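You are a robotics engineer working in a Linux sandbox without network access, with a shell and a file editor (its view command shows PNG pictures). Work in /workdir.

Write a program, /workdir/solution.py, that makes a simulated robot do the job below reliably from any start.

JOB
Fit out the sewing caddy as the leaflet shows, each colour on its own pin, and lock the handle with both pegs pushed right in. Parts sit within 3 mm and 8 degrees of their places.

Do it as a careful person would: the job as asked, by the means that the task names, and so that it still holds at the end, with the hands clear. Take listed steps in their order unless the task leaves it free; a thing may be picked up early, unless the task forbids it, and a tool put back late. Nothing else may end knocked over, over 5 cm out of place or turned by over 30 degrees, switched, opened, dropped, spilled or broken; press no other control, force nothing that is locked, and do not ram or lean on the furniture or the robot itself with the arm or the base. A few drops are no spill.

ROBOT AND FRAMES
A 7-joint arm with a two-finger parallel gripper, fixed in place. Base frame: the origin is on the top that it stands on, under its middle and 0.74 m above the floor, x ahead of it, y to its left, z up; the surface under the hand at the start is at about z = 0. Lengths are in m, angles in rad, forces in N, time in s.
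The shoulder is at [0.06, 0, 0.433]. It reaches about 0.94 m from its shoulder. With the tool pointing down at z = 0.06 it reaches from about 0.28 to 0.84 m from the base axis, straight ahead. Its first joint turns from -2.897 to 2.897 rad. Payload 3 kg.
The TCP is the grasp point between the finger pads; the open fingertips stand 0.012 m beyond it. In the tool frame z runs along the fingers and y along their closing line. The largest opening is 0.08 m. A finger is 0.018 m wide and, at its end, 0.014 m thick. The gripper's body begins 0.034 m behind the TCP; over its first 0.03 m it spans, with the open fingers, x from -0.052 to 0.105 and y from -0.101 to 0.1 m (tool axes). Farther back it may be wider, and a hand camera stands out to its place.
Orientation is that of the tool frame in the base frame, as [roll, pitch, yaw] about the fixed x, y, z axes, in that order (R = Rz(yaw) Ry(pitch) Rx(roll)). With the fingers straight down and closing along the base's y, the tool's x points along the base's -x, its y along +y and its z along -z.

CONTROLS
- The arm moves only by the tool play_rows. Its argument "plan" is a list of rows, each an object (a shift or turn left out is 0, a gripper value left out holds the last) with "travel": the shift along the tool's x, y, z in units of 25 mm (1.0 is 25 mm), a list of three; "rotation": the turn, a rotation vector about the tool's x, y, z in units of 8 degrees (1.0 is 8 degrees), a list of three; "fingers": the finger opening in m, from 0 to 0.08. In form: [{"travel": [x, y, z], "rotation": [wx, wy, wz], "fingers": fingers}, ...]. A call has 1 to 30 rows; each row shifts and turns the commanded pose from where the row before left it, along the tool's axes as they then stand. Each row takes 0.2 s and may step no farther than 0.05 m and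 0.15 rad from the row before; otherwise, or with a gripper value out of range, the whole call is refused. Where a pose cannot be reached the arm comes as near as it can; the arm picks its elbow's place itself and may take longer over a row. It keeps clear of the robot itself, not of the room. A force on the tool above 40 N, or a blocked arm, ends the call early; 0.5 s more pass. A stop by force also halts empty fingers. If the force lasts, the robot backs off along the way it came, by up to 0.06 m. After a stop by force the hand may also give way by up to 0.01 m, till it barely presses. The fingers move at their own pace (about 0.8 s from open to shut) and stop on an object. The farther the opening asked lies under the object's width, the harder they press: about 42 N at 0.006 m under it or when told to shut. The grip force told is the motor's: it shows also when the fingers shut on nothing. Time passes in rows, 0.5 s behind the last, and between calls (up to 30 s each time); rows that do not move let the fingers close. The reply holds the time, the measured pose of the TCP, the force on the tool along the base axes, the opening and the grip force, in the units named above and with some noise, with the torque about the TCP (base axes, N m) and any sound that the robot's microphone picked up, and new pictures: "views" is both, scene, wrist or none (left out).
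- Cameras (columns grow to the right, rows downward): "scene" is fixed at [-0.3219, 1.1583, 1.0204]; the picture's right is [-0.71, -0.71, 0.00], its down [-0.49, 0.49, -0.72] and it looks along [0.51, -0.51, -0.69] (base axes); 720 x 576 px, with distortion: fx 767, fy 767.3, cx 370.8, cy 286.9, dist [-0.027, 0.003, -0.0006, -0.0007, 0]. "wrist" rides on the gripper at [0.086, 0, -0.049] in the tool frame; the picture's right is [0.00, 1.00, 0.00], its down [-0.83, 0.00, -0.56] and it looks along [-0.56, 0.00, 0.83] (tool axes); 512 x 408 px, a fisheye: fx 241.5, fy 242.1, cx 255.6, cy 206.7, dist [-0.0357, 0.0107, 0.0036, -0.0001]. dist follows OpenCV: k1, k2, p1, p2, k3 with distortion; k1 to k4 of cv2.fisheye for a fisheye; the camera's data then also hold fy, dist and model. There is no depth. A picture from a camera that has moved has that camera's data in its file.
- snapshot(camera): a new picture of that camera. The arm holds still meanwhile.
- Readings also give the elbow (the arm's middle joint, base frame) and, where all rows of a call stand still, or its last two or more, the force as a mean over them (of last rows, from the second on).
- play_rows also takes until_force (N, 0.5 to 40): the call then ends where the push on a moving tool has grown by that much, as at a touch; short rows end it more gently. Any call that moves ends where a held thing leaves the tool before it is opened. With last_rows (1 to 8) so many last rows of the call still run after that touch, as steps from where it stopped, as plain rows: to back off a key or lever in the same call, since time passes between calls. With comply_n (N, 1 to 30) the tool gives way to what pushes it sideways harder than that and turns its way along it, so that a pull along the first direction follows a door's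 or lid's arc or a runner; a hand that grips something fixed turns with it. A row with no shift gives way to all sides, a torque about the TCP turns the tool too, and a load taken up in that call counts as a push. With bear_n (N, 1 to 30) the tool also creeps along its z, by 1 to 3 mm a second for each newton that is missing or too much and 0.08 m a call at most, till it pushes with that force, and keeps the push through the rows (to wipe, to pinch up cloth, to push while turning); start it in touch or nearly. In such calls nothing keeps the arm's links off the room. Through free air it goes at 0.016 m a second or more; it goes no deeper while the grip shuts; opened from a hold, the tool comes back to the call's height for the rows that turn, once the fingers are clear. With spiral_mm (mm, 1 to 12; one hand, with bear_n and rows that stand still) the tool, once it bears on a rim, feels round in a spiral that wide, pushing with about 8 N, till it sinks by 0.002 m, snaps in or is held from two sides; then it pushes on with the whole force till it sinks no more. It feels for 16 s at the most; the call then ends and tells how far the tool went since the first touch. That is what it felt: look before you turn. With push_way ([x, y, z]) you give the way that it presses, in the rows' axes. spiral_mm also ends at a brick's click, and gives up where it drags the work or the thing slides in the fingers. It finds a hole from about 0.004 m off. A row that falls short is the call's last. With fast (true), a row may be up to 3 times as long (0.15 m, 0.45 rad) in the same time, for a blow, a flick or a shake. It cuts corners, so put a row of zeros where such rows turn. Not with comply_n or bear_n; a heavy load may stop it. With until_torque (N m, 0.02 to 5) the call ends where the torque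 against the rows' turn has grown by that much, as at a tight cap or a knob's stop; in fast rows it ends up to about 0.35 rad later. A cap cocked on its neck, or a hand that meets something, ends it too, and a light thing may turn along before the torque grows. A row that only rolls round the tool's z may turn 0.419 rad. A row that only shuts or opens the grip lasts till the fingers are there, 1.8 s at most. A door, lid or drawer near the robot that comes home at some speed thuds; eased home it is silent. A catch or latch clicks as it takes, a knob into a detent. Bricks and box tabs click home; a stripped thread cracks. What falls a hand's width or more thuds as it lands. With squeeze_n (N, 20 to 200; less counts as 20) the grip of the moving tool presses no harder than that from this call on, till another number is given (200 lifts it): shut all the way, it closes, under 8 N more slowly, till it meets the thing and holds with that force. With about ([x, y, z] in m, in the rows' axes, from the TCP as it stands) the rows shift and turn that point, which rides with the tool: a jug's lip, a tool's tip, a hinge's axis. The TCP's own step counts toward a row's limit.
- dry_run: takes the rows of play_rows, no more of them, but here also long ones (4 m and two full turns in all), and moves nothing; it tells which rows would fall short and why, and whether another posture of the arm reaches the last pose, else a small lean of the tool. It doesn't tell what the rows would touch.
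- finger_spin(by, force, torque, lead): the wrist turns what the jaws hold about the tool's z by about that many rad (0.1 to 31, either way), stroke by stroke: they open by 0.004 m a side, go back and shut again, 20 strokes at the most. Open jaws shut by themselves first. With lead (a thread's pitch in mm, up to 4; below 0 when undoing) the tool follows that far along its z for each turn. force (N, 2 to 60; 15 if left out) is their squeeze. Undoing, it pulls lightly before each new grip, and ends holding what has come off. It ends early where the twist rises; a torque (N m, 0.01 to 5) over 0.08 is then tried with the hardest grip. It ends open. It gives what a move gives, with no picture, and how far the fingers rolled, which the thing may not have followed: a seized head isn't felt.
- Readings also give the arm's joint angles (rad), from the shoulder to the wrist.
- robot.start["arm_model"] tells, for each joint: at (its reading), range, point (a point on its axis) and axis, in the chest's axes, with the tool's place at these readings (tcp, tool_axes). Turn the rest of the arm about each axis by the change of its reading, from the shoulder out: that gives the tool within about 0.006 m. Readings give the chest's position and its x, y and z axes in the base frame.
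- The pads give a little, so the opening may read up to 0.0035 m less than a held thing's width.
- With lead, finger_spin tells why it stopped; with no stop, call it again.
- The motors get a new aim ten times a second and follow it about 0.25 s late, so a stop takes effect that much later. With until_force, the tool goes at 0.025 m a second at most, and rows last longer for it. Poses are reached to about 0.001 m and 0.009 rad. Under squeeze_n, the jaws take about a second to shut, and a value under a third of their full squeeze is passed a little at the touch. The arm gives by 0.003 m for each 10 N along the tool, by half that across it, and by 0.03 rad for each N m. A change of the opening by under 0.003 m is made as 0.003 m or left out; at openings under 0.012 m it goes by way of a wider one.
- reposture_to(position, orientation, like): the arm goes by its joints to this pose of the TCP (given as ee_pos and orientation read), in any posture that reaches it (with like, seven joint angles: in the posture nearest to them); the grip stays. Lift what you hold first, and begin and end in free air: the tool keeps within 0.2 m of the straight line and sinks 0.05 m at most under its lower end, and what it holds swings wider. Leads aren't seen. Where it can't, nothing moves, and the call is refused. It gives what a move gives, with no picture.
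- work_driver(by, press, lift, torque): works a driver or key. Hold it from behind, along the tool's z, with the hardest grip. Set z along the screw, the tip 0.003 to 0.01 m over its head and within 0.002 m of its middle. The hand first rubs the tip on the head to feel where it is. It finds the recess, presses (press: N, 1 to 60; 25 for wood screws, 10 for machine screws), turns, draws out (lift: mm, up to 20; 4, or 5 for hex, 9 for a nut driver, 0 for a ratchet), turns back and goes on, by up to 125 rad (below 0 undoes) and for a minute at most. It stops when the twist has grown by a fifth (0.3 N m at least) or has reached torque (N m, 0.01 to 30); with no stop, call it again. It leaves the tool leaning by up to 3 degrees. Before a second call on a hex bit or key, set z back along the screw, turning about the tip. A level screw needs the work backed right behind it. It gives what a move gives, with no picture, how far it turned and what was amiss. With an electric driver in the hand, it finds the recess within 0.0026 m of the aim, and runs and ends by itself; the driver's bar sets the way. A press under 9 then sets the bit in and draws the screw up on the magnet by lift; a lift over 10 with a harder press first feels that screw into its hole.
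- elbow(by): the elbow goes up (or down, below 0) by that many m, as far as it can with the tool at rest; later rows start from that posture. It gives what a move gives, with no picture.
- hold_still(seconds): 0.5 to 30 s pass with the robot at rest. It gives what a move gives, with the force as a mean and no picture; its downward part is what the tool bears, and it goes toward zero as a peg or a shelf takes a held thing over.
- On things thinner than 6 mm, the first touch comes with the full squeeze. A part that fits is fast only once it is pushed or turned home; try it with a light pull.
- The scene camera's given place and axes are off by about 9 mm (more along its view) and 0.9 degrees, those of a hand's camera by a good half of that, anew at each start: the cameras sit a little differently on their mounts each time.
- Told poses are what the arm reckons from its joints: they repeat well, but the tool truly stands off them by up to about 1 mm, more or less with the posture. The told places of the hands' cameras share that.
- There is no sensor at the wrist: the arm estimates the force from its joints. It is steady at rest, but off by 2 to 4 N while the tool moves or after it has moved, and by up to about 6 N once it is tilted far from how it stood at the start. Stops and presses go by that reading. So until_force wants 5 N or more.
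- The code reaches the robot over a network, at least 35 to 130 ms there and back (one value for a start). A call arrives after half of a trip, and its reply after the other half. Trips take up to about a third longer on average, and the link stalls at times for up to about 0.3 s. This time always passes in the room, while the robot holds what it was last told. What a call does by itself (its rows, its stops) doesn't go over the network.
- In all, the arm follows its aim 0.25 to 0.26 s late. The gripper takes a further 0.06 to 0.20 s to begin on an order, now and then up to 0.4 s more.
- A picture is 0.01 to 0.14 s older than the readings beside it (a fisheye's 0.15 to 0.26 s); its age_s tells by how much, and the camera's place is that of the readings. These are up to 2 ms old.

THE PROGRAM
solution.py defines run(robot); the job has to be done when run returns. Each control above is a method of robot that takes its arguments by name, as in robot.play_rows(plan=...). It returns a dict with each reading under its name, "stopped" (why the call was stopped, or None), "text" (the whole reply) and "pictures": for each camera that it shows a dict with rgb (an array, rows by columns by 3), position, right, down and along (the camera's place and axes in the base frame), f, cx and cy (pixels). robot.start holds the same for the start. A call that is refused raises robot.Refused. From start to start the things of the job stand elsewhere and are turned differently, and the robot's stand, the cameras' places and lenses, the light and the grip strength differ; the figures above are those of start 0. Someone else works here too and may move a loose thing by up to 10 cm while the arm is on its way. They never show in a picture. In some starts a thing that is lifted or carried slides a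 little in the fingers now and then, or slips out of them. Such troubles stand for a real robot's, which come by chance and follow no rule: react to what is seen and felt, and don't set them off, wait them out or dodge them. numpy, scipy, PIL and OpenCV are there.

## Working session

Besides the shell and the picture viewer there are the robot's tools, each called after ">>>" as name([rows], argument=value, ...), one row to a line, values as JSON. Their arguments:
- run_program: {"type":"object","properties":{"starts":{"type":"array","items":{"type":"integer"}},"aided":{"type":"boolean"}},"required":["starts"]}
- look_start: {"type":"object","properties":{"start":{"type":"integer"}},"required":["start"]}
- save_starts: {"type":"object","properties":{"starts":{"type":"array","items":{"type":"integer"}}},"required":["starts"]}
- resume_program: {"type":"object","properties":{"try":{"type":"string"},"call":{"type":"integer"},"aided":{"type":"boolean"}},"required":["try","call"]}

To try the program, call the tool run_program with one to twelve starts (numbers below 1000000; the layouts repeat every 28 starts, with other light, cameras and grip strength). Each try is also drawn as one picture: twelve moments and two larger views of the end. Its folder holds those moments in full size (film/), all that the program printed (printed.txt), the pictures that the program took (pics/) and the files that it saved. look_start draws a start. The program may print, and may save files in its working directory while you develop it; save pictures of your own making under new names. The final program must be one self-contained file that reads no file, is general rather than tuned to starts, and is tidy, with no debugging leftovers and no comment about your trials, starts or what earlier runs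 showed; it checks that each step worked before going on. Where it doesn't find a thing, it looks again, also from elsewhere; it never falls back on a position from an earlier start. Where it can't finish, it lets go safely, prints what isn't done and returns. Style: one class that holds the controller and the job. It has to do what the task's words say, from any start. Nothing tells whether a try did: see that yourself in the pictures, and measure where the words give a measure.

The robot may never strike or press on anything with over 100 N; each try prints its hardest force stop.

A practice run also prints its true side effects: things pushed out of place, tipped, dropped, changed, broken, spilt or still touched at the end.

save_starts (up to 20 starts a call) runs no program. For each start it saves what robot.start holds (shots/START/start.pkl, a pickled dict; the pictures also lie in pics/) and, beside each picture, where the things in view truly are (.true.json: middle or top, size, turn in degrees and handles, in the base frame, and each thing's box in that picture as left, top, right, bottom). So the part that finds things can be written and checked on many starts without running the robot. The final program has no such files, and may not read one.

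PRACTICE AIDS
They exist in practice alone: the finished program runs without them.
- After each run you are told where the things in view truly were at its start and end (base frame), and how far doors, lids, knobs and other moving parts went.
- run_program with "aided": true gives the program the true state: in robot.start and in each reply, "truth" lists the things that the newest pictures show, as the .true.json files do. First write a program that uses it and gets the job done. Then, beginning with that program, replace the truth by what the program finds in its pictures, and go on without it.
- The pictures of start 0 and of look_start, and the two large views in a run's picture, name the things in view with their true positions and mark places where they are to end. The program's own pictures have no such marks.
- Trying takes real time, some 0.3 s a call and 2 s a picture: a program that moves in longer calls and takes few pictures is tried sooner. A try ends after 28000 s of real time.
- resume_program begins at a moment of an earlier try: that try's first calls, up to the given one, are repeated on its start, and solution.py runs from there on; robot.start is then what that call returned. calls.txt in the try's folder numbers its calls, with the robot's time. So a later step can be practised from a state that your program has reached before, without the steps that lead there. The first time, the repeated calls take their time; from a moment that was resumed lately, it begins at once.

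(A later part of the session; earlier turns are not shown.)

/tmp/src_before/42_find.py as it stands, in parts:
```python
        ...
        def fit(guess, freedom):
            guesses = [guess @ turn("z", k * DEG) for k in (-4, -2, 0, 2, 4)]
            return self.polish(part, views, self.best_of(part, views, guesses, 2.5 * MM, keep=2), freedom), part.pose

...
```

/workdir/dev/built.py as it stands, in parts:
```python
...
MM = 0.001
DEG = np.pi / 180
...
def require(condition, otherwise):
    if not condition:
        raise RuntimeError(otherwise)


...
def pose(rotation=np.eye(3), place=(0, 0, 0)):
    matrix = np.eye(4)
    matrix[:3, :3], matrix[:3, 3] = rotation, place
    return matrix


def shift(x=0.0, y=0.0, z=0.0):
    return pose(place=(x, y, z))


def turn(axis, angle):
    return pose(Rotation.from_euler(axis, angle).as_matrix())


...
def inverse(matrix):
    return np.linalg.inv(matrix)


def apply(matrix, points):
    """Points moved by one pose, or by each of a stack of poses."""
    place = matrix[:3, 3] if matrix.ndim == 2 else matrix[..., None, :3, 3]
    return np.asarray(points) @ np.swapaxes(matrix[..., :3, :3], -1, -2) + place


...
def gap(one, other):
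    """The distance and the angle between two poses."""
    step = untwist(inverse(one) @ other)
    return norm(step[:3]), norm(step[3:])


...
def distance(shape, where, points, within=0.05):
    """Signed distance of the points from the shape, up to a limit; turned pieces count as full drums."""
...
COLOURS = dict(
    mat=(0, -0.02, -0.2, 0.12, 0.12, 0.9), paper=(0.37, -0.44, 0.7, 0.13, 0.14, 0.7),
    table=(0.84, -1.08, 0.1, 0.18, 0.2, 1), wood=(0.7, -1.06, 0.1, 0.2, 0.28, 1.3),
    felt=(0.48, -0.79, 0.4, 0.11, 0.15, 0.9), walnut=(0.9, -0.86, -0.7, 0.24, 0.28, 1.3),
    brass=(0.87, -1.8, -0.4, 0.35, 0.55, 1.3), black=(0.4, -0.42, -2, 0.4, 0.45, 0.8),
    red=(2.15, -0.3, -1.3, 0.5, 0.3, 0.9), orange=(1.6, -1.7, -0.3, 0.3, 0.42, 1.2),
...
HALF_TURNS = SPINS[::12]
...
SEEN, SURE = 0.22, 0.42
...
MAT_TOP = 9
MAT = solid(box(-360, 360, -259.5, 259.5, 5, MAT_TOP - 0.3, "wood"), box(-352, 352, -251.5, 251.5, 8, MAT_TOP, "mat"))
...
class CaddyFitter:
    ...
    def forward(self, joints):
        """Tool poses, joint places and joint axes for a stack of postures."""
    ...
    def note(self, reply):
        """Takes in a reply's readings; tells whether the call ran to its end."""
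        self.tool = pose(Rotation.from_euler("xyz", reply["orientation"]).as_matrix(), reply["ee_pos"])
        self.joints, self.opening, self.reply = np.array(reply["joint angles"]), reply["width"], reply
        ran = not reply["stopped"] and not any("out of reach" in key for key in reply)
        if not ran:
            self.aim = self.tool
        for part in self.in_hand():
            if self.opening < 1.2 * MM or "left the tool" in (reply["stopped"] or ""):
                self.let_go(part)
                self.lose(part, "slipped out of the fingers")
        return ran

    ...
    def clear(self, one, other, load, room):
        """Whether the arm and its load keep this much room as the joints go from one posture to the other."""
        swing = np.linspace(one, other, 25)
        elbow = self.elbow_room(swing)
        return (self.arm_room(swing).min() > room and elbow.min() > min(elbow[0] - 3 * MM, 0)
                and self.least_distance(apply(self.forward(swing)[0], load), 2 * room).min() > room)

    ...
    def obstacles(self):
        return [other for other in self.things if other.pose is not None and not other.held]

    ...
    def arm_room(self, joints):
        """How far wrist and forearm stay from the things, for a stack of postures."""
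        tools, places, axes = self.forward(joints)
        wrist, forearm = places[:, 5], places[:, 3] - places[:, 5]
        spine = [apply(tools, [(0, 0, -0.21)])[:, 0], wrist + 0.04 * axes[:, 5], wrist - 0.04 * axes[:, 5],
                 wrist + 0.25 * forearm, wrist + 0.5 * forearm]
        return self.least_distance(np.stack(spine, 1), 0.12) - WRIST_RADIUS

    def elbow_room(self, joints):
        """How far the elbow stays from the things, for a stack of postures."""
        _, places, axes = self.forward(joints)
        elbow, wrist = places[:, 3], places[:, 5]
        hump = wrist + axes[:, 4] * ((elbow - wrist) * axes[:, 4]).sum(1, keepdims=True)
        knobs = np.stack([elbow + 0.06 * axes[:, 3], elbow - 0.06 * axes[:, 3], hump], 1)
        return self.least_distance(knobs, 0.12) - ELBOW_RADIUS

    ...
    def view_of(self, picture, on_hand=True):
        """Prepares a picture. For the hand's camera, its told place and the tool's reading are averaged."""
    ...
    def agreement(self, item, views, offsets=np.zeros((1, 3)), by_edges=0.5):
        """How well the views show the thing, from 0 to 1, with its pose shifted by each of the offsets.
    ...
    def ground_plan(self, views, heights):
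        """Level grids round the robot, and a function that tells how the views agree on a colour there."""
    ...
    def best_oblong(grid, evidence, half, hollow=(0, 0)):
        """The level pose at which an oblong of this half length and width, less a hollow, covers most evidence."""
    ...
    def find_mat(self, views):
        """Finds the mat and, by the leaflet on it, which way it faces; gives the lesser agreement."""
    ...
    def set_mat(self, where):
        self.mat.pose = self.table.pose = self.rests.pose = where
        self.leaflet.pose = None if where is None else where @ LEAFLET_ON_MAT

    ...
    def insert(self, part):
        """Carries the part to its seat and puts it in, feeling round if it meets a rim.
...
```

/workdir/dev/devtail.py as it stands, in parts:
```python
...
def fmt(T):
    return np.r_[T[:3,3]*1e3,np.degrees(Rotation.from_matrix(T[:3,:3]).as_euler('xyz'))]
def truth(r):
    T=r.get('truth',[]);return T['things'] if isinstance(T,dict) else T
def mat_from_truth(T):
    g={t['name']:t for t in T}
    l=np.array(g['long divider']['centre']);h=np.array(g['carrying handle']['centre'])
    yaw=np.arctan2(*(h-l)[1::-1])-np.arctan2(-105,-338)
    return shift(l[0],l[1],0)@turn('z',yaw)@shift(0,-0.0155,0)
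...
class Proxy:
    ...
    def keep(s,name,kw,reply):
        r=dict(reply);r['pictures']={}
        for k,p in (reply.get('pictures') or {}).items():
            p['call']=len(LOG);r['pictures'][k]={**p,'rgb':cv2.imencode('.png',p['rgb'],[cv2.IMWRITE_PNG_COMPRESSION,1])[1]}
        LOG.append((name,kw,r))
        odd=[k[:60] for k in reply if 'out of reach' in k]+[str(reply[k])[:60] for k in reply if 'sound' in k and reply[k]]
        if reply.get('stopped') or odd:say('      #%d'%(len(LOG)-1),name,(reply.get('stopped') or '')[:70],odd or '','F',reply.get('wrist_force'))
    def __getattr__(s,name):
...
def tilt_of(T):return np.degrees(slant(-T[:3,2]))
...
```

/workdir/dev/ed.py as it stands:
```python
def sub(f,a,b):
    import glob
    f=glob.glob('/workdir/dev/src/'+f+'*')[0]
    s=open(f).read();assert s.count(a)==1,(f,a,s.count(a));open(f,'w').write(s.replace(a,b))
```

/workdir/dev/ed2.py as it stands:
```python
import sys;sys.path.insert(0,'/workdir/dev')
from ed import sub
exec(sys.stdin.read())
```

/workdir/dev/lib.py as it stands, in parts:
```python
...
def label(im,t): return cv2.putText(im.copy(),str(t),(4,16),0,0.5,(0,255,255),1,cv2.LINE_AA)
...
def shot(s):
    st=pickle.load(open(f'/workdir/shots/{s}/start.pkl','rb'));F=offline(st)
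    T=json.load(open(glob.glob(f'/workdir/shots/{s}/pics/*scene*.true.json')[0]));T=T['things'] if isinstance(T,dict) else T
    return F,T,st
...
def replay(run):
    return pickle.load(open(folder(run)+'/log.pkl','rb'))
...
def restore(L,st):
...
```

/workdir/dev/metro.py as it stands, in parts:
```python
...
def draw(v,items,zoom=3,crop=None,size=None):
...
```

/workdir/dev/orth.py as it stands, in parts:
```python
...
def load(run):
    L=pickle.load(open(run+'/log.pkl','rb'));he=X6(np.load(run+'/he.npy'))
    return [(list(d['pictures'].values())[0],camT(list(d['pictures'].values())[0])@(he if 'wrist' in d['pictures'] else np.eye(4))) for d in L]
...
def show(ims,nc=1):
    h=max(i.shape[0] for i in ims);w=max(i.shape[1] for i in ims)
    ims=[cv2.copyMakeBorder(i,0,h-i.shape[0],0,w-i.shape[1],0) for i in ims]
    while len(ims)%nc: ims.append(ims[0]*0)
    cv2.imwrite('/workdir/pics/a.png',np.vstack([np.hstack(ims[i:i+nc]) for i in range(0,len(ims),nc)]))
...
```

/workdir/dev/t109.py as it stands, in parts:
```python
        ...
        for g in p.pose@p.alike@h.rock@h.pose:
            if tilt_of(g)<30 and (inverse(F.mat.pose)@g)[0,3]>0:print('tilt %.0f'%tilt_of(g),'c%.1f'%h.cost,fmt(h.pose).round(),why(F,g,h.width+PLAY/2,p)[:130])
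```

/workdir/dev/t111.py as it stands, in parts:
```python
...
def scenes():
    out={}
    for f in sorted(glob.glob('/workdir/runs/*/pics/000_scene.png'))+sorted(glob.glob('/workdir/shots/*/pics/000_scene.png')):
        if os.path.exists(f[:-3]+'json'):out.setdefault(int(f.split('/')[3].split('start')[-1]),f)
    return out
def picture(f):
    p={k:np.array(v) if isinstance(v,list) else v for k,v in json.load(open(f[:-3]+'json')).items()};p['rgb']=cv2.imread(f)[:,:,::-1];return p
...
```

```bash
cd /workdir/dev; cat > t112.py <<'E'
from t111 import *
R0=np.load('/tmp/r111.npy');print(R0[np.argsort(R0[:,8]/R0[:,9])[:8]][:,[0,1,2,3,8,9]])
F,_,_=shot(0);F.tool=shift(0,0,1.5);R=[];ims=[]
COLOURS['paper']=(0.42,-0.46,0.9,0.28,0.2,0.5)
for n,f in sorted(scenes().items()):
    F.tints.clear();v=F.view_of(picture(f),False);F.find_mat([v]);M=F.mat.pose
    yaw=-90 if n%28 in (0,3,4,7,9,11,12,13,16,19,24) else 180
    if gap(M,turn('z',yaw*DEG))[1]>1:M=M@HALF_TURNS[1]
    row=[n]
    for h in HALF_TURNS:F.set_mat(M@h);row+=[F.agreement(i,[v],by_edges=0)[0] for i in (F.mat,F.leaflet)]
    R.append(row)
    if row[2]/(row[4]+1e-9)<1.8:ims.append(label(draw(F,v,[F.leaflet,F.mat],.6),n))
R=np.array(R);r=R[:,1]*R[:,2]/(R[:,3]*R[:,4]+1e-9);print(np.c_[R,r][np.argsort(r)[:8]]);print(np.sqrt(R[:,1]*R[:,2]).min(),(R[:,1]/R[:,3]).min());show(ims[:6],3)
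E
OMP_NUM_THREADS=1 timeout 570 python t112.py
```

```text
[[316.     0.34   0.38   0.41   0.42   0.34]
 [109.     0.3    0.38   0.31   0.41   0.27]
 [115.     0.41   0.39   0.07   0.44   0.21]
 [321.     0.38   0.37   0.03   0.44   0.17]
 [  5.     0.44   0.31   0.03   0.42   0.13]
 [  9.     0.46   0.49   0.04   0.52   0.16]
 [  3.     0.43   0.35   0.03   0.42   0.13]
 [101.     0.41   0.41   0.12   0.59   0.17]]
[[316.     0.34   0.45   0.34   0.35   1.26]
 [109.     0.3    0.43   0.3    0.28   1.61]
 [115.     0.41   0.47   0.37   0.19   2.77]
 [321.     0.38   0.46   0.33   0.15   3.66]
 [101.     0.41   0.58   0.35   0.16   4.13]
 [  5.     0.44   0.45   0.39   0.12   4.37]
 [314.     0.39   0.53   0.35   0.12   4.69]
 [119.     0.4    0.51   0.35   0.13   4.73]]
0.30775580996022145 0.9828905865857974
```

View /workdir/pics/a.png

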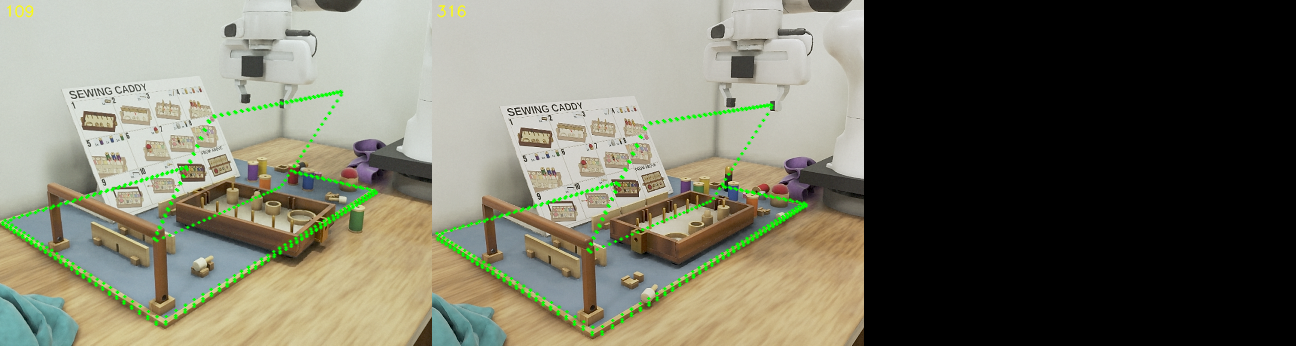

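```bash
cd /workdir/dev; python ed2.py <<'E'
sub('12_','paper=(0.37, -0.44, 0.7, 0.13, 0.14, 0.7)','paper=(0.45, -0.48, 0.8, 0.3, 0.22, 0.7)')
sub('42_','''        """Finds the mat and, by the leaflet on it, which way it faces; gives the lesser agreement."""
        self.set_mat(None)
        grid, votes = self.ground_plan(views, [MAT_TOP * MM])
        evidence, fits = votes("mat") - 0.7 * votes("table") - 0.05, []
        for where in self.best_oblong(grid, evidence, MAT.boxes[1, 1, :2]) @ HALF_TURNS:
            self.set_mat(where)
            fits.append((min(self.agreement(item, views, by_edges=0)[0] for item in (self.mat, self.leaflet)), where))
        score, where = max(fits, key=lambda fit: fit[0])
        self.set_mat(where)
        return score
''','''        """Finds the mat, with the leaflet on it facing the robot; tells whether both show."""
        self.set_mat(None)
        grid, votes = self.ground_plan(views, [MAT_TOP * MM])
        places = self.best_oblong(grid, votes("mat") - 0.7 * votes("table") - 0.05, MAT.boxes[1, 1, :2]) @ HALF_TURNS
        self.set_mat(min(places, key=lambda where: inverse(where)[1, 3]))
        return all(self.agreement(item, views, by_edges=0)[0] > SEEN / 2 for item in (self.mat, self.leaflet))
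''')
sub('45_','if self.find_mat([self.view_of(picture, on_hand=False)]) > 0.12:','if self.find_mat([self.view_of(picture, on_hand=False)]):')
sub('45_','require(self.find_mat(views) > 0.12, ','require(self.find_mat(views), ')
E
cd ../runs/041_start304; sed -n 1,22p trace.txt | cut -c1-150;  sed -n 255,278p trace.txt | cut -c1-150; python - <<'E'
import sys;sys.path.insert(0,'/workdir/dev')
from lib import *
L,S=replay('041_304');last=None
for i,(n,kw,r) in enumerate(L):
    for t in truth(r):
        if t['name']=='carrying handle':
            c=tuple(np.round(t['centre'],3))+(round(t['tilt']),round(t['yaw']))
            if c!=last:print(i,n,r['time'],c,'prev seen at',seen if last else None);last=c
            seen=i
E
```

```text
    caddy err[-0.   0.4  0.4] tilt 2/2 dyaw 0.2 s0
    found s1 cpu 126
      long divider 0.51 err[ 1.6  0.  -0.3] tilt 2/0 dyaw 0.4
      cross divider 0.56 err[ 0.7  0.2 -0. ] tilt 0/0 dyaw -0.1
      cross divider 0.56 err[0.9 0.2 0.1] tilt 1/0 dyaw 0.1
      red reel 0.56 err[ 0.5  0.  -0. ] tilt 180/0
      orange reel 0.56 err[ 0.4  0.2 -0.1] tilt 0/0
      yellow reel 0.54 err[0.4 0.1 0. ] tilt 180/0
      green reel 0.49 err[ 0.7  0.  -0. ] tilt 0/0
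      blue reel 0.46 err[ 0.3 -0.  -0.5] tilt 91/90
      purple reel 0.51 err[ 0.6 -0.1  0.1] tilt 180/0
      pincushion 0.51 err[ 0.2  0.2 -0.2] tilt 0/0
      thimble 0.41 err[ 0.1  0.1 -0.6] tilt 0/0
      needle case 0.34 err[0.2 0.3 0.1] tilt 0/0
      bobbin 0.48 err[ 0.3  0.3 -0.2] tilt 0/0
      handle 0.50 err[ 0.7  0.4 -1.5] tilt 1/0 dyaw -0.2
      peg 0.43 err[   0.6 -441.4    5.5] tilt 93/15
      peg 0.31 err[-0.6  0.4 -0.9] tilt 89/15
== long divider #35 t71 s2
  plan long divider cpu 3 cost 3.7 hold [ 62.   0.  35. 180.   0.   0.] pick cost 2.5 tilt 8 errand 0.0
  take long divider #35 t71 s3
    track long divider  0.62 err[ 0.4  0.1 -0.3] tilt 1/0 dyaw -0.0 s4
    track bobbin held 0.42 err[0.4 0.1 0.1] tilt 4/2 s157
    track caddy  0.51 err[-0.1 -0.1 -0.1] tilt 2/2 dyaw 0.1 s158
    track bobbin held 0.40 err[ 0.6  0.3 -0.5] tilt 4/1 s159
    release #446 t1131 off [0.5 0.1 0.1] F [0.1, -2.3, 8.2]
    track caddy  0.52 err[-0.1  0.  -0.1] tilt 2/2 dyaw 0.1 s160
    seat bobbin 0.60 [0.2 0.1 2.3] err[ 0.5  0.3 -0.6] tilt 1/1 s161
  -> True cpu 10
== inspect #449 t1136 s162
    track caddy  0.52 err[-0.3  0.3 -0.3] tilt 2/2 dyaw 0.1 s163
    seat long divider 0.52 [ 0.3 -0.1  0.1] err[ 0.3  0.  -0.5] tilt 2/2 dyaw 0.2 s164
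    seat cross divider 0.53 [0.2 0.  0.3] err[ 0.1  0.7 -0.8] tilt 2/2 dyaw 0.3 s165
    seat cross divider 0.54 [ 0.3 -0.   1. ] err[ 1.   0.7 -0.1] tilt 3/2 dyaw 0.0 s166
    seat red reel 0.53 [0.6 0.1 0.8] err[ 0.7  0.4 -0.3] tilt 3/2 s167
    seat orange reel 0.56 [0.8 0.  0.7] err[0.5 0.4 0.2] tilt 3/2 s168
    seat yellow reel 0.56 [0.4 0.1 0.1] err[0.7 0.8 0. ] tilt 2/2 s169
    seat green reel 0.50 [0.4 0.1 0.7] err[ 0.7  0.6 -0.5] tilt 3/2 s170
    seat blue reel 0.50 [0.1 0.1 0.2] err[0.5 0.3 0.3] tilt 2/2 s171
    seat purple reel 0.51 [0.3 0.1 0.7] err[ 0.1  0.3 -0.2] tilt 3/2 s172
    seat pincushion 0.49 [0.5 0.9 1. ] err[0.1 0.5 0.9] tilt 2/2 s173
    seat thimble 0.54 [ 0.6 -0.6  1.1] err[ 0.4  0.9 -0.5] tilt 3/2 s174
    seat needle case 0.37 [0.1 0.2 0.8] err[0.3 0.2 0.2] tilt 3/2 s175
    seat bobbin 0.55 [0.2 0.6 1.6] err[ 0.3  0.6 -0.4] tilt 1/1 s176
  -> cpu 13 ['handle', 'peg', 'peg']
== handle #462 t1163 s177
0 start 0.0 (np.float64(0.328), np.float64(0.838), np.float64(0.072), 0, 0) prev seen at None
89 play_rows 254.0 (np.float64(0.329), np.float64(0.838), np.float64(0.108), 0, 0) prev seen at 88
90 play_rows 258.8 (np.float64(0.33), np.float64(0.837), np.float64(0.156), 0, 0) prev seen at 89
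91 reposture_to 262.6 (np.float64(0.453), np.float64(0.56), np.float64(0.156), 1, -90) prev seen at 90
92 play_rows 264.2 (np.float64(0.453), np.float64(0.56), np.float64(0.093), 1, -90) prev seen at 91
94 play_rows 267.0 (np.float64(0.453), np.float64(0.56), np.float64(0.081), 1, -90) prev seen at 93
95 play_rows 270.0 (np.float64(0.453), np.float64(0.56), np.float64(0.073), 1, -90) prev seen at 94
96 play_rows 271.0 (np.float64(0.454), np.float64(0.56), np.float64(0.072), 0, -90) prev seen at 95
298 play_rows 778.1 (np.float64(0.425), np.float64(0.533), np.float64(0.037), 90, -85) prev seen at 297
445 play_rows 1129.8 (np.float64(0.425), np.float64(0.533), np.float64(0.036), 90, -85) prev seen at 444
```

View /workdir/runs/041_start304/film.png

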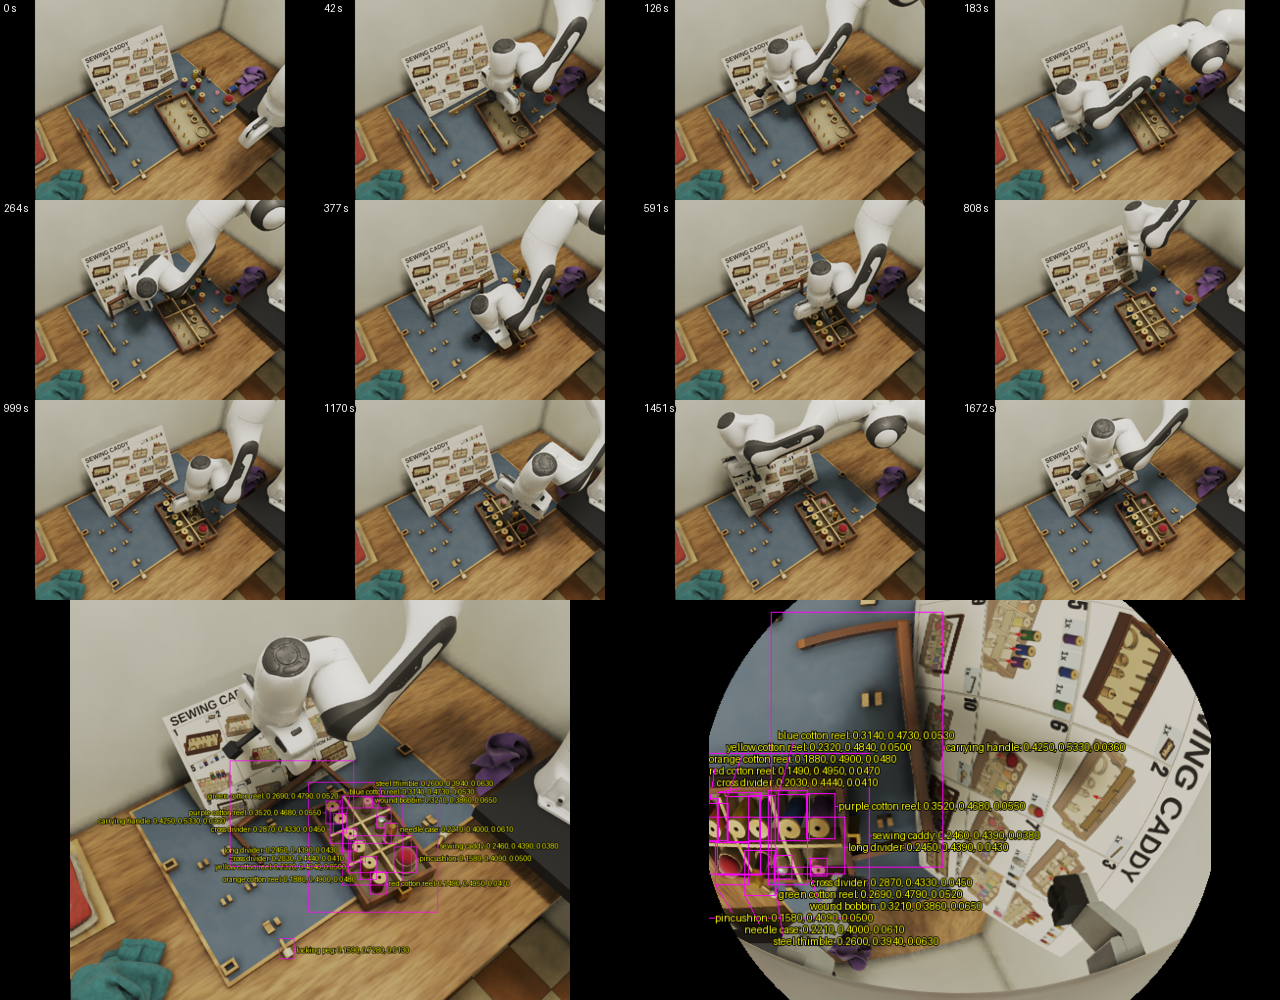

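```bash
cd /workdir/runs/041_start304; grep -n -B12 -A12 "#29[0-9]" trace.txt | cut -c1-150 | sed -n 1,50p; grep -n -B8 -A8 "set_down handle" trace.txt | cut -c1-150; python - <<'E'
import sys;sys.path.insert(0,'/workdir/dev')
from lib import *
L,S=replay('041_304')
st=[s for s in S if s['call']<=297][-1];F,V,_=restore(L,st);H=F.parts[13];print(fmt(H.pose))
for i in range(290,301):
    n,kw,r=L[i];F.note(r) if 0 else None
    T=pose(Rotation.from_euler('xyz',r['orientation']).as_matrix(),r['ee_pos'])
    print(i,n,len(kw.get('plan',[])),r['time'],fmt(T),r['wrist_force'],np.round(r['joint angles'],2),'palm %.0f'%(1e3*distance(H.shape,H.pose,apply(T,F.palm_points)).min()),[k for k in r if 'sound' in k])
E
```

```text
156-== blue reel #263 t690 s91
157-  search blue reel #263 t690 s92
158-    found s93 cpu 3
159-      blue reel 0.58 err[ 0.2  0.4 -0.8] tilt 90/90
160-  plan blue reel cpu 3 cost 8.1 hold [  6.   0.  49. 180.  50.   0.] pick cost 1.8 tilt 40 errand 0.0
161-  plan blue reel cpu 3 cost 8.1 hold [  6.   0.  49. 180.  50.   0.] pick cost 1.8 tilt 40 errand 0.0
162-  take blue reel #277 t716 s94
163-    track blue reel  0.40 err[-0.   0.5 -1. ] tilt 90/90 s95
164-    width 27.8 force 43.3
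165-  insert blue reel #285 t745 s96
166-    track blue reel held 0.51 err[0.2 1.  0.1] tilt 3/2 s97
167-    track blue reel held 0.49 err[-0.   1.1  0.2] tilt 3/2 s98
168:      #293 play_rows stopped in row 27: the force on the tool changed by as much as was ask  F [-0.5, -0.1, 6.6]
169:    release #293 t767 off [0.4 0.7 0.1] F [-0.5, -0.1, 6.6]
170-    seat blue reel 0.53 [ 0.6 -0.2  1.7] err[0.5 0.1 0.3] tilt 1/2 s99
171-  -> True cpu 22
172:== purple reel #296 t772 s100
173-  plan purple reel cpu 0 cost 0.0 hold [  0.   0.  42. 180.   0.   0.] pick cost 0.0 tilt 0 errand 0.0
174:  take purple reel #296 t772 s101
175-    track purple reel  0.01 err[71.8  2.2  0. ] tilt 180/0 s102
176-    LOSE purple reel is not where it had been #301 t787 s103
177-  recover #301 t787
178-== purple reel #303 t791 s104
179-  search purple reel #303 t791 s105
180-    found s106 cpu 6
181-      purple reel 0.58 err[ 0.5  0.1 -0.1] tilt 180/0
182-  plan purple reel cpu 0 cost 0.2 hold [  0.   0.  42. 180.   0.   0.] pick cost 0.1 tilt 0 errand 0.0
183-  take purple reel #316 t821 s107
184-    track purple reel  0.66 err[ 0.7 -0.  -0.1] tilt 180/0 s108
185-    width 28.8 force 42.7
186-  insert purple reel #324 t847 s109
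47-== cross divider #81 t224 s22
48-  plan cross divider cpu 1 None
49-  make_way cross divider #81 t224 s23
50-  plan cross divider cpu 4 cost 4.6 hold [ 60.   0.  33. 180.  20.   0.] pick cost 2.2 tilt 21 errand 0.0
51-  plan handle cpu 4 cost 12.3 hold [   0.    0.  118. -140.   -8.   -6.] pick cost 2.7 tilt 40 errand 7.0
52-  take handle #81 t224 s24
53-    track handle  0.51 err[ 0.6  0.5 -1.6] tilt 1/0 dyaw 0.1 s25
54-    width 21.3 force 42.5
55:  set_down handle #89 t254 s26
56-    track handle held 0.48 err[ 0.3  0.1 -2.8] tilt 0/1 dyaw 0.2 s27
57-    release #95 t270 off [240.8 -20.5  81.9] F [-1.5, -0.1, 0.8]
58-  search handle #97 t274 s28
59-    found s29 cpu 2
60-      handle 0.55 err[ 0.3  0.6 -0.4] tilt 0/0 dyaw -0.4
61-  -> False cpu 26
62-== cross divider #110 t299 s30
63-  plan cross divider cpu 2 cost 4.6 hold [ 60.   0.  33. 180.  20.   0.] pick cost 2.2 tilt 21 errand 0.0
[454.43 560.63   9.14   0.09  -0.01 -90.41]
290 play_rows 7 758.6 [317.7  475.1  115.7  178.71  48.64  21.2 ] [0.5, 2.4, -1.9] [ 0.88  0.92  0.06  1.55  0.35  1.45 -2.76] palm 9 []
291 play_rows 2 759.6 [317.7  475.1  115.7  178.71  48.64  21.2 ] [0.5, 2.4, -1.9] [ 0.88  0.92  0.06  1.55  0.35  1.45 -2.76] palm 9 []
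292 play_rows 3 760.9 [317.6  475.   114.4  178.93  49.27  21.43] [0.8, 2.5, -1.9] [ 0.88  0.92  0.07  1.53  0.35  1.46 -2.77] palm 10 []
293 play_rows 28 766.9 [320.1  475.6   77.3  178.93  49.22  21.43] [-0.5, -0.1, 6.6] [ 0.87  1.01  0.08  1.48  0.34  1.43 -2.77] palm -0 []
294 play_rows 1 768.0 [320.1  475.7   77.4  178.93  49.22  21.43] [0.7, 0.9, -1.8] [ 0.87  1.01  0.08  1.48  0.34  1.44 -2.77] palm -0 []
295 play_rows 13 771.2 [348.   487.1  103.1  178.93  49.27  21.43] [2.5, 1.6, -2.9] [ 0.84  1.03  0.08  1.36  0.31  1.53 -2.75] palm -3 []
296 play_rows 2 772.2 [347.9  487.1  103.1  178.93  49.27  21.43] [2.6, 1.7, -2.9] [ 0.84  1.03  0.08  1.36  0.31  1.53 -2.75] palm -3 []
297 play_rows 1 773.9 [347.9  487.1  103.1  178.93  49.27  21.43] [2.6, 1.6, -3.0] [ 0.84  1.03  0.08  1.36  0.31  1.53 -2.75] palm -3 []
298 play_rows 7 778.1 [347.6  486.6  270.   178.93  49.22  21.43] [1.3, 1.9, -1.8] [ 0.82  0.73  0.11  1.45  0.32  1.74 -2.68] palm 50 []
299 reposture_to 0 783.4 [ 429.4   292.2   270.5  -179.97    0.17 -179.91] [-0.1, 0.5, -0.3] [ 0.73  0.04 -0.06  2.49  0.    0.61  0.67] palm 50 []
300 play_rows 9 785.8 [ 429.2   291.9   115.7  -179.85    0.17 -179.91] [0.4, -0.3, 0.6] [ 0.65  0.47  0.01  2.45 -0.03  0.22  0.69] palm 33 []
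```

```bash
cd /workdir/runs; grep -n -B7 -A3 "FAIL\|REFUSED" 041_start299/trace.txt | cut -c1-190 | head -110
```

```text
296-    found s191 cpu 3
297-      peg 0.55 err[ -21.9 -397.7   -3.9] tilt 91/18
298-  plan peg cpu 5 cost 4.9 hold [ -8.   0.  38. 180. -90.   0.] pick cost 1.0 tilt 1 errand 0.0
299-  take peg #497 t1306 s192
300-    track peg  0.47 err[ -21.8 -397.4   -3.9] tilt 91/18 s193
301-    width 16.0 force 37.3
302-  insert peg #505 t1331 s194
303:      REFUSED reposture_to it found no way there; nothing moved
304:      REFUSED reposture_to it found no way there; nothing moved
305:      REFUSED reposture_to it found no way there; nothing moved
306:      REFUSED reposture_to it found no way there; nothing moved
307:    FAIL the arm cannot take up that posture
308-  recover #512 t1338
309-  set_down peg #512 t1338 s195
310-    track peg held 0.22 err[ 211.7 -503.3   25.1] tilt 90/18 s196
--
315-    found s199 cpu 3
316-      peg 0.58 err[ 210.9 -500.7    5.1] tilt 91/18
317-  plan peg cpu 5 cost 4.0 hold [  9.   0.  42. 180.  80.   0.] pick cost 0.8 tilt 11 errand 0.0
318-  take peg #534 t1404 s200
319-    track peg  0.59 err[ 211.  -500.5    5.1] tilt 91/18 s201
320-    width 16.0 force 37.3
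321-  insert peg #542 t1430 s202
322:    FAIL there is no clear way for the arm
323-  recover #542 t1430
324-  set_down peg #542 t1430 s203
325-    track peg held 0.44 err[ 194.  -493.1   24.4] tilt 90/18 s204
--
330-    found s207 cpu 3
331-      peg 0.59 err[ 194.9 -493.1    5.2] tilt 93/18
332-  plan peg cpu 5 cost 4.4 hold [  9.   0.  42. 180.  80.   0.] pick cost 1.3 tilt 13 errand 0.0
333-  take peg #565 t1494 s208
334-    track peg  0.58 err[ 194.7 -492.7    5.1] tilt 93/18 s209
335-    width 16.0 force 36.7
336-  insert peg #574 t1522 s210
337:    FAIL there is no clear way for the arm
338-  recover #574 t1522
339-  set_down peg #574 t1522 s211
340-    track peg held 0.44 err[ 212.2 -502.8   24.8] tilt 90/18 s212
--
345-    found s215 cpu 3
346-      peg 0.59 err[ 212.7 -503.     5.2] tilt 92/18
347-  plan peg cpu 5 cost 4.3 hold [  9.   0.  42. 180.  80.   0.] pick cost 0.7 tilt 12 errand 0.0
348-  take peg #598 t1584 s216
349-    track peg  0.59 err[ 212.8 -502.6    5.1] tilt 92/18 s217
350-    width 16.0 force 36.9
351-  insert peg #606 t1609 s218
352:    FAIL there is no clear way for the arm
353-  recover #606 t1609
354-  set_down peg #606 t1609 s219
355-    track peg held 0.44 err[ 204.  -515.8   24.3] tilt 91/18 s220
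--
359-    found s223 cpu 3
360-      peg 0.58 err[ 205.9 -517.2    5.2] tilt 92/18
361-  plan peg cpu 6 cost 4.9 hold [ 10.   0.  40. 180.  90.   0.] pick cost 0.5 tilt 2 errand 0.0
362-  take peg #629 t1674 s224
363-    track peg  0.61 err[ 205.6 -516.9    5.1] tilt 92/18 s225
364-    width 16.0 force 37.3
365-  insert peg #637 t1700 s226
366:      REFUSED reposture_to it found no way there; nothing moved
367:      REFUSED reposture_to it found no way there; nothing moved
368:      REFUSED reposture_to it found no way there; nothing moved
369:      REFUSED reposture_to it found no way there; nothing moved
370:    FAIL the arm cannot take up that posture
371-  recover #645 t1711
372-  set_down peg #645 t1711 s227
373-    track peg held 0.52 err[ 224.4 -531.    25.3] tilt 91/18 s228
```

```bash
cd /workdir/runs; grep -n -B6 -A2 "FAIL\|REFUSED" 041_start300/trace.txt | cut -c1-170 | head -50;  grep -n -B6 -A12 "FAIL\|REFUSED" 041_start303/trace.txt | cut -c1-190 | head -40
```

```text
219-  plan thimble cpu 2 None
220-  plan thimble cpu 33 cost 31.3 hold [ -8.   0.  14. 180. -70.   0.] pick cost 1.0 tilt 22 errand 26.5
221-  take thimble #369 t972 s133
222-    track thimble  0.31 err[-0.6  0.   0.1] tilt 92/92 s134
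223-    width 19.6 force 21.0
224-  set_down thimble #377 t1024 s135
225:      REFUSED reposture_to it found no way there; nothing moved
226-      #380 reposture_to the held thing left the tool; the commanded pose is now the measured o  F [0.6, -0.2, 0.9]
227-    LOSE thimble slipped out of the fingers #380 t1030 s136
--
247-  plan thimble cpu 2 None
248-  plan thimble cpu 37 cost 40.0 hold [ -8.   0.  14. 180. -70.   0.] pick cost 1.7 tilt 22 errand 34.5
249-  take thimble #425 t1147 s147
250-    track thimble  0.28 err[-0.4 -0.6 -0.2] tilt 92/92 s148
251-    width 19.6 force 20.8
252-  set_down thimble #433 t1199 s149
253:      REFUSED reposture_to it found no way there; nothing moved
254-      #438 play_rows stopped in row 3: the held thing left the tool; the commanded pose is   F [-1.2, 0.4, 1.9]
255-    LOSE thimble slipped out of the fingers #438 t1208 s150
--
334-  plan handle cpu 0 None
335-  plan handle cpu 10 cost 26.6 hold [-140.   -8.   87.  180.  -50.   90.] pick cost 2.8 tilt 28 errand 15.0
336-  take handle #564 t1506 s208
337-    track handle  0.54 err[ 0.3  2.4 -8.3] tilt 78/88 dyaw -0.3 s209
338-    width 9.8 force 20.8
339-  set_down handle #572 t1557 s210
340:    FAIL there is no clear way for the arm
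341-  recover #572 t1557
342-  set_down handle #572 t1557 s211
--
350-  plan handle cpu 0 None
351-  plan handle cpu 10 cost 35.2 hold [140.  10.  86. 180.  60.  90.] pick cost 2.3 tilt 30 errand 23.0
352-  take handle #597 t1635 s216
353-    track handle  0.61 err[ 0.7 -0.4  0.1] tilt 90/90 dyaw 0.2 s217
354-    width 9.5 force 21.3
355-  set_down handle #605 t1682 s218
356:    FAIL there is no clear way for the arm
357-  recover #605 t1682
358-  set_down handle #605 t1682 s219
359:    FAIL there is no clear way for the arm
360-  recover #605 t1682
361-  set_down handle #605 t1682 s220
362:      REFUSED reposture_to it found no way there; nothing moved
363-    track handle held 0.53 err[-1.  -0.8  0.6] tilt 1/1 dyaw 0.2 s221
364-      #613 play_rows stopped in row 11: the force on the tool changed by as much as was ask  F [0.4, 1.9, 2.1]
215-    track thimble  0.38 err[-0.2  0.  -0.4] tilt 93/92 s129
216-    width 19.5 force 29.8
217-  set_down thimble #358 t976 s130
218-    track thimble held 0.54 err[-1.   0.4 -1.3] tilt 23/22 s131
219-    release #364 t995 off [371.1 -30.2  21.2] F [-1.6, -1.0, -0.9]
220-      #366 play_rows stopped in row 2: the arm was blocked (forearm on something outside);   F [-1.4, -2.1, 0.3]
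221:    FAIL the arm was held up
222-  recover #366 t997
223-== thimble #368 t1001 s132
224-  plan thimble cpu 24 cost 6.6 hold [ -6.   0.  18. 180. -40.   0.] pick cost 0.9 tilt 24 errand 0.0
225-  take thimble #368 t1001 s133
226-    track thimble  0.52 err[ 1.4 -3.  14.6] tilt 21/0 s134
227-    LOSE thimble did not come between the fingers #376 t1041 s135
228-  recover #376 t1041
229-== thimble #378 t1045 s136
230-  search thimble #378 t1045 s137
231-    found s138 cpu 3
232-      thimble 0.46 err[ 0.3  0.3 -1.2] tilt 0/0
233-  plan thimble cpu 12 cost 3.3 hold [ -3.   0.  19. 180. -20.   0.] pick cost 1.7 tilt 20 errand 0.0
```

```bash
cd /workdir/dev; cat > t113.py <<'E'
from lib import *
L,S=replay('041_303');F,V,_=restore(L,S[131])
print(L[366][2]['stopped']);print(L[366][2]['text'][:900])
for i in range(359,369):
    n,kw,r=L[i]
    if 'ee_pos' not in r:print(i,r);continue
    T=pose(Rotation.from_euler('xyz',r['orientation']).as_matrix(),r['ee_pos']);q=np.array(r['joint angles'])[None]
    _,P,A=F.forward(q)
    print(i,n,len(kw.get('plan',[])),r['time'],fmt(T).round(),'tilt %.0f'%tilt_of(T),r['wrist_force'],q[0],'arm %.0f elbow %.0f'%(F.arm_room(q)[0]*1e3,F.elbow_room(q)[0]*1e3),'wrist',P[0,5]*1e3,'elbow',P[0,3]*1e3)
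print(fmt(F.mat.pose));print(apply(inverse(F.mat.pose),P[0,[3,5]]))
E
OMP_NUM_THREADS=1 python t113.py; ls ../runs/041_start303/film; ls ../runs/041_start303/pics | awk -F_ '$1>355 && $1<380' | tr '\n' ' '
```

```text
stopped in row 2: the arm was blocked (forearm on something outside); the commanded pose is now the measured one
time: 997.1
ee_pos: [0.8277, -0.2989, 0.0416]
orientation: [-3.108, -0.873, -1.065]
wrist_force: [-1.4, -2.1, 0.3]
torque: [0.26, -0.13, 0.21]
width: 0.0252
gripper_force: 0.1
joint angles: [0.054, 1.557, -0.728, 1.002, -0.34, 0.22, -1.583]
elbow: [0.3789, -0.0379, 0.376]
joints allow a turn about the tool's z of: [4.014, -2.269]
the forearm leant on something, up to 46 N
chest position: [-0.0001, 0.0001, 0.433]
chest axes: [[1.0, 0.0, 0.0001], [0.0, 1.0, 0.0], [-0.0001, 0.0, 1.0]]
hardest press of base, trunk or arm so far: 46 N
stops so far: 1
stopped in row 2: the arm was blocked (forearm on something outside); the commanded pose is now the measured one
359 play_rows 7 981.5 [ 281. -208.  211.  180.   22. -122.] tilt 22 [0.1, 1.3, 0.2] [-1.93 -0.27  1.14  2.87  0.97  0.78 -2.68] arm 37 elbow 35 wrist [ 245.14 -193.1   432.6 ] elbow [148.48  22.02 746.71]
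360 reposture_to 0 986.3 [ 819. -301.  210.  180.  -48.  -60.] tilt 48 [-0.9, -2.3, -0.6] [ 0.15  1.1  -0.69  1.41 -0.36  0.24 -1.8 ] arm 58 elbow 35 wrist [ 661.51 -197.3   332.18] elbow [374.95  -4.9  519.66]
361 play_rows 9 988.7 [ 818. -301.   48.  180.  -48.  -60.] tilt 48 [-1.1, -2.1, -0.4] [ 0.06  1.5  -0.69  1.08 -0.34  0.22 -1.63] arm 20 elbow 35 wrist [ 664.45 -207.01  182.35] elbow [382.59 -32.54 393.05]
362 play_rows 2 989.7 [ 818. -301.   48.  180.  -48.  -60.] tilt 48 [-1.0, -2.1, -0.4] [ 0.06  1.5  -0.69  1.08 -0.34  0.22 -1.63] arm 20 elbow 35 wrist [ 664.45 -207.01  182.35] elbow [382.59 -32.54 393.05]
363 play_rows 6 991.6 [ 822. -301.   41. -180.  -50.  -60.] tilt 50 [-2.6, -1.2, -0.3] [ 0.07  1.54 -0.73  1.03 -0.34  0.23 -1.59] arm 12 elbow 35 wrist [ 665.82 -206.76  172.54] elbow [380.56 -33.97 380.05]
364 play_rows 12 994.6 [ 827. -300.   42. -179.  -50.  -61.] tilt 50 [-1.6, -1.0, -0.9] [ 0.05  1.56 -0.73  0.99 -0.34  0.23 -1.58] arm 13 elbow 35 wrist [ 669.33 -207.17  170.83] elbow [379.12 -37.86 374.3 ]
365 play_rows 1 996.1 [ 827. -300.   42. -178.  -50.  -61.] tilt 50 [-1.1, -0.9, 0.0] [ 0.05  1.56 -0.73  0.99 -0.34  0.22 -1.59] arm 13 elbow 35 wrist [ 668.9  -208.02  171.  ] elbow [379.17 -38.5  374.97]
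366 play_rows 13 997.1 [ 828. -299.   42. -178.  -50.  -61.] tilt 50 [-1.4, -2.1, 0.3] [ 0.05  1.56 -0.73  1.   -0.34  0.22 -1.58] arm 13 elbow 35 wrist [ 668.21 -208.09  171.2 ] elbow [379.4  -37.66 375.72]
367 play_rows 1 998.0 [ 828. -298.   42. -178.  -50.  -61.] tilt 50 [-1.5, -2.1, 0.6] [ 0.05  1.56 -0.73  1.   -0.34  0.22 -1.58] arm 13 elbow 35 wrist [ 668.21 -208.09  171.2 ] elbow [379.4  -37.66 375.72]
368 play_rows 13 1001.2 [ 811. -273.   66. -178.  -50.  -61.] tilt 50 [-0.2, -0.8, -1.2] [ 0.19  1.44 -0.77  1.26 -0.37  0.14 -1.53] arm 31 elbow 35 wrist [ 654.12 -184.29  200.32] elbow [386.26   4.55 416.82]
[ 499.6  -367.74   -0.44    0.02   -0.03  179.92]
[[ 0.11 -0.37  0.42]
 [-0.15 -0.18  0.2 ]]
00_0s.png
01_41s.png
02_122s.png
03_173s.png
04_280s.png
05_388s.png
06_601s.png
07_854s.png
08_1090s.png
09_1283s.png
10_1585s.png
11_1780s.png
357_wrist.json 357_wrist.png 360_wrist.json 360_wrist.png 363_wrist.json 363_wrist.png 366_wrist.json 366_wrist.png 371_wrist.json 371_wrist.png 379_wrist.json 379_wrist.png 
```

```bash
cd /workdir/dev; cat > t114.py <<'E'
from lib import *
L,S=replay('041_303');F,V,_=restore(L,S[131])
print('axes at home',F.axes[5],F.home)
for i in (361,363,364,366):
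    q=np.array(L[i][2]['joint angles'])[None];T,P,A=F.forward(q);w=P[0,5];a=A[0,5];print(i,'axis',a,'axis5',A[0,4],'w',w*1e3,'P6',P[0,6]*1e3,'P4',P[0,4]*1e3)
    for s in (-.09,-.04,0,.04,.09):
        p=w+s*a;d=[(distance(o.shape,o.pose,p[None],.3)[0],o.name) for o in F.obstacles()];print('  ',s,(p*1e3).round(),'%.3f %s'%min(d))
for t in truth(L[362][2]):print(t['name'],np.round(t['centre'],3),end='; ')
E
OMP_NUM_THREADS=1 python t114.py
```

```text
axes at home [0.48 0.88 0.  ] [-0.48  0.02 -0.02  2.42  0.    0.71 -0.5 ]
361 axis [-0.28  0.61 -0.74] axis5 [ 0.56 -0.53 -0.64] w [ 664.45 -207.01  182.35] P6 [ 781.92 -235.89  114.84] P4 [ 664.45 -207.01  182.35]
   -0.09 [ 690. -262.  249.] 0.164 handle
   -0.04 [ 676. -231.  212.] 0.148 red reel
   0 [ 664. -207.  182.] 0.115 pincushion
   0.04 [ 653. -183.  153.] 0.082 pincushion
   0.09 [ 639. -152.  115.] 0.053 pincushion
363 axis [-0.3   0.57 -0.76] axis5 [ 0.57 -0.53 -0.63] w [ 665.82 -206.76  172.54] P6 [ 783.35 -234.62  104.73] P4 [ 665.82 -206.76  172.54]
   -0.09 [ 693. -258.  241.] 0.161 handle
   -0.04 [ 678. -230.  203.] 0.142 red reel
   0 [ 666. -207.  173.] 0.107 pincushion
   0.04 [ 654. -184.  142.] 0.074 pincushion
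   0.09 [ 639. -155.  104.] 0.045 caddy
364 axis [-0.3   0.57 -0.77] axis5 [ 0.58 -0.53 -0.62] w [ 669.33 -207.17  170.83] P6 [ 787.79 -234.18  104.31] P4 [ 669.33 -207.17  170.83]
   -0.09 [ 696. -258.  240.] 0.161 handle
   -0.04 [ 681. -230.  202.] 0.142 red reel
   0 [ 669. -207.  171.] 0.108 pincushion
   0.04 [ 657. -185.  140.] 0.075 pincushion
   0.09 [ 642. -156.  102.] 0.044 caddy
366 axis [-0.3   0.57 -0.77] axis5 [ 0.58 -0.53 -0.62] w [ 668.21 -208.09  171.2 ] P6 [ 786.92 -234.4   104.83] P4 [ 668.21 -208.09  171.2 ]
   -0.09 [ 695. -259.  240.] 0.160 handle
   -0.04 [ 680. -231.  202.] 0.141 red reel
   0 [ 668. -208.  171.] 0.108 pincushion
   0.04 [ 656. -185.  141.] 0.075 pincushion
   0.09 [ 641. -157.  102.] 0.044 caddy
sewing caddy [ 0.5  -0.23  0.04]; long divider [ 0.5  -0.23  0.05]; cross divider [ 0.54 -0.23  0.05]; cross divider [ 0.46 -0.23  0.05]; red cotton reel [ 0.6  -0.27  0.06]; orange cotton reel [ 0.56 -0.27  0.06]; yellow cotton reel [ 0.52 -0.27  0.06]; green cotton reel [ 0.48 -0.27  0.06]; blue cotton reel [ 0.44 -0.27  0.06]; purple cotton reel [ 0.4  -0.27  0.06]; wound bobbin [ 0.16 -0.24  0.01]; pincushion [ 0.58 -0.19  0.06]; needle case [ 0.24 -0.34  0.05]; steel thimble [ 0.82 -0.31  0.04]; carrying handle [ 0.52 -0.38  0.07]; locking peg [ 0.74 -0.19  0.02]; 
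```

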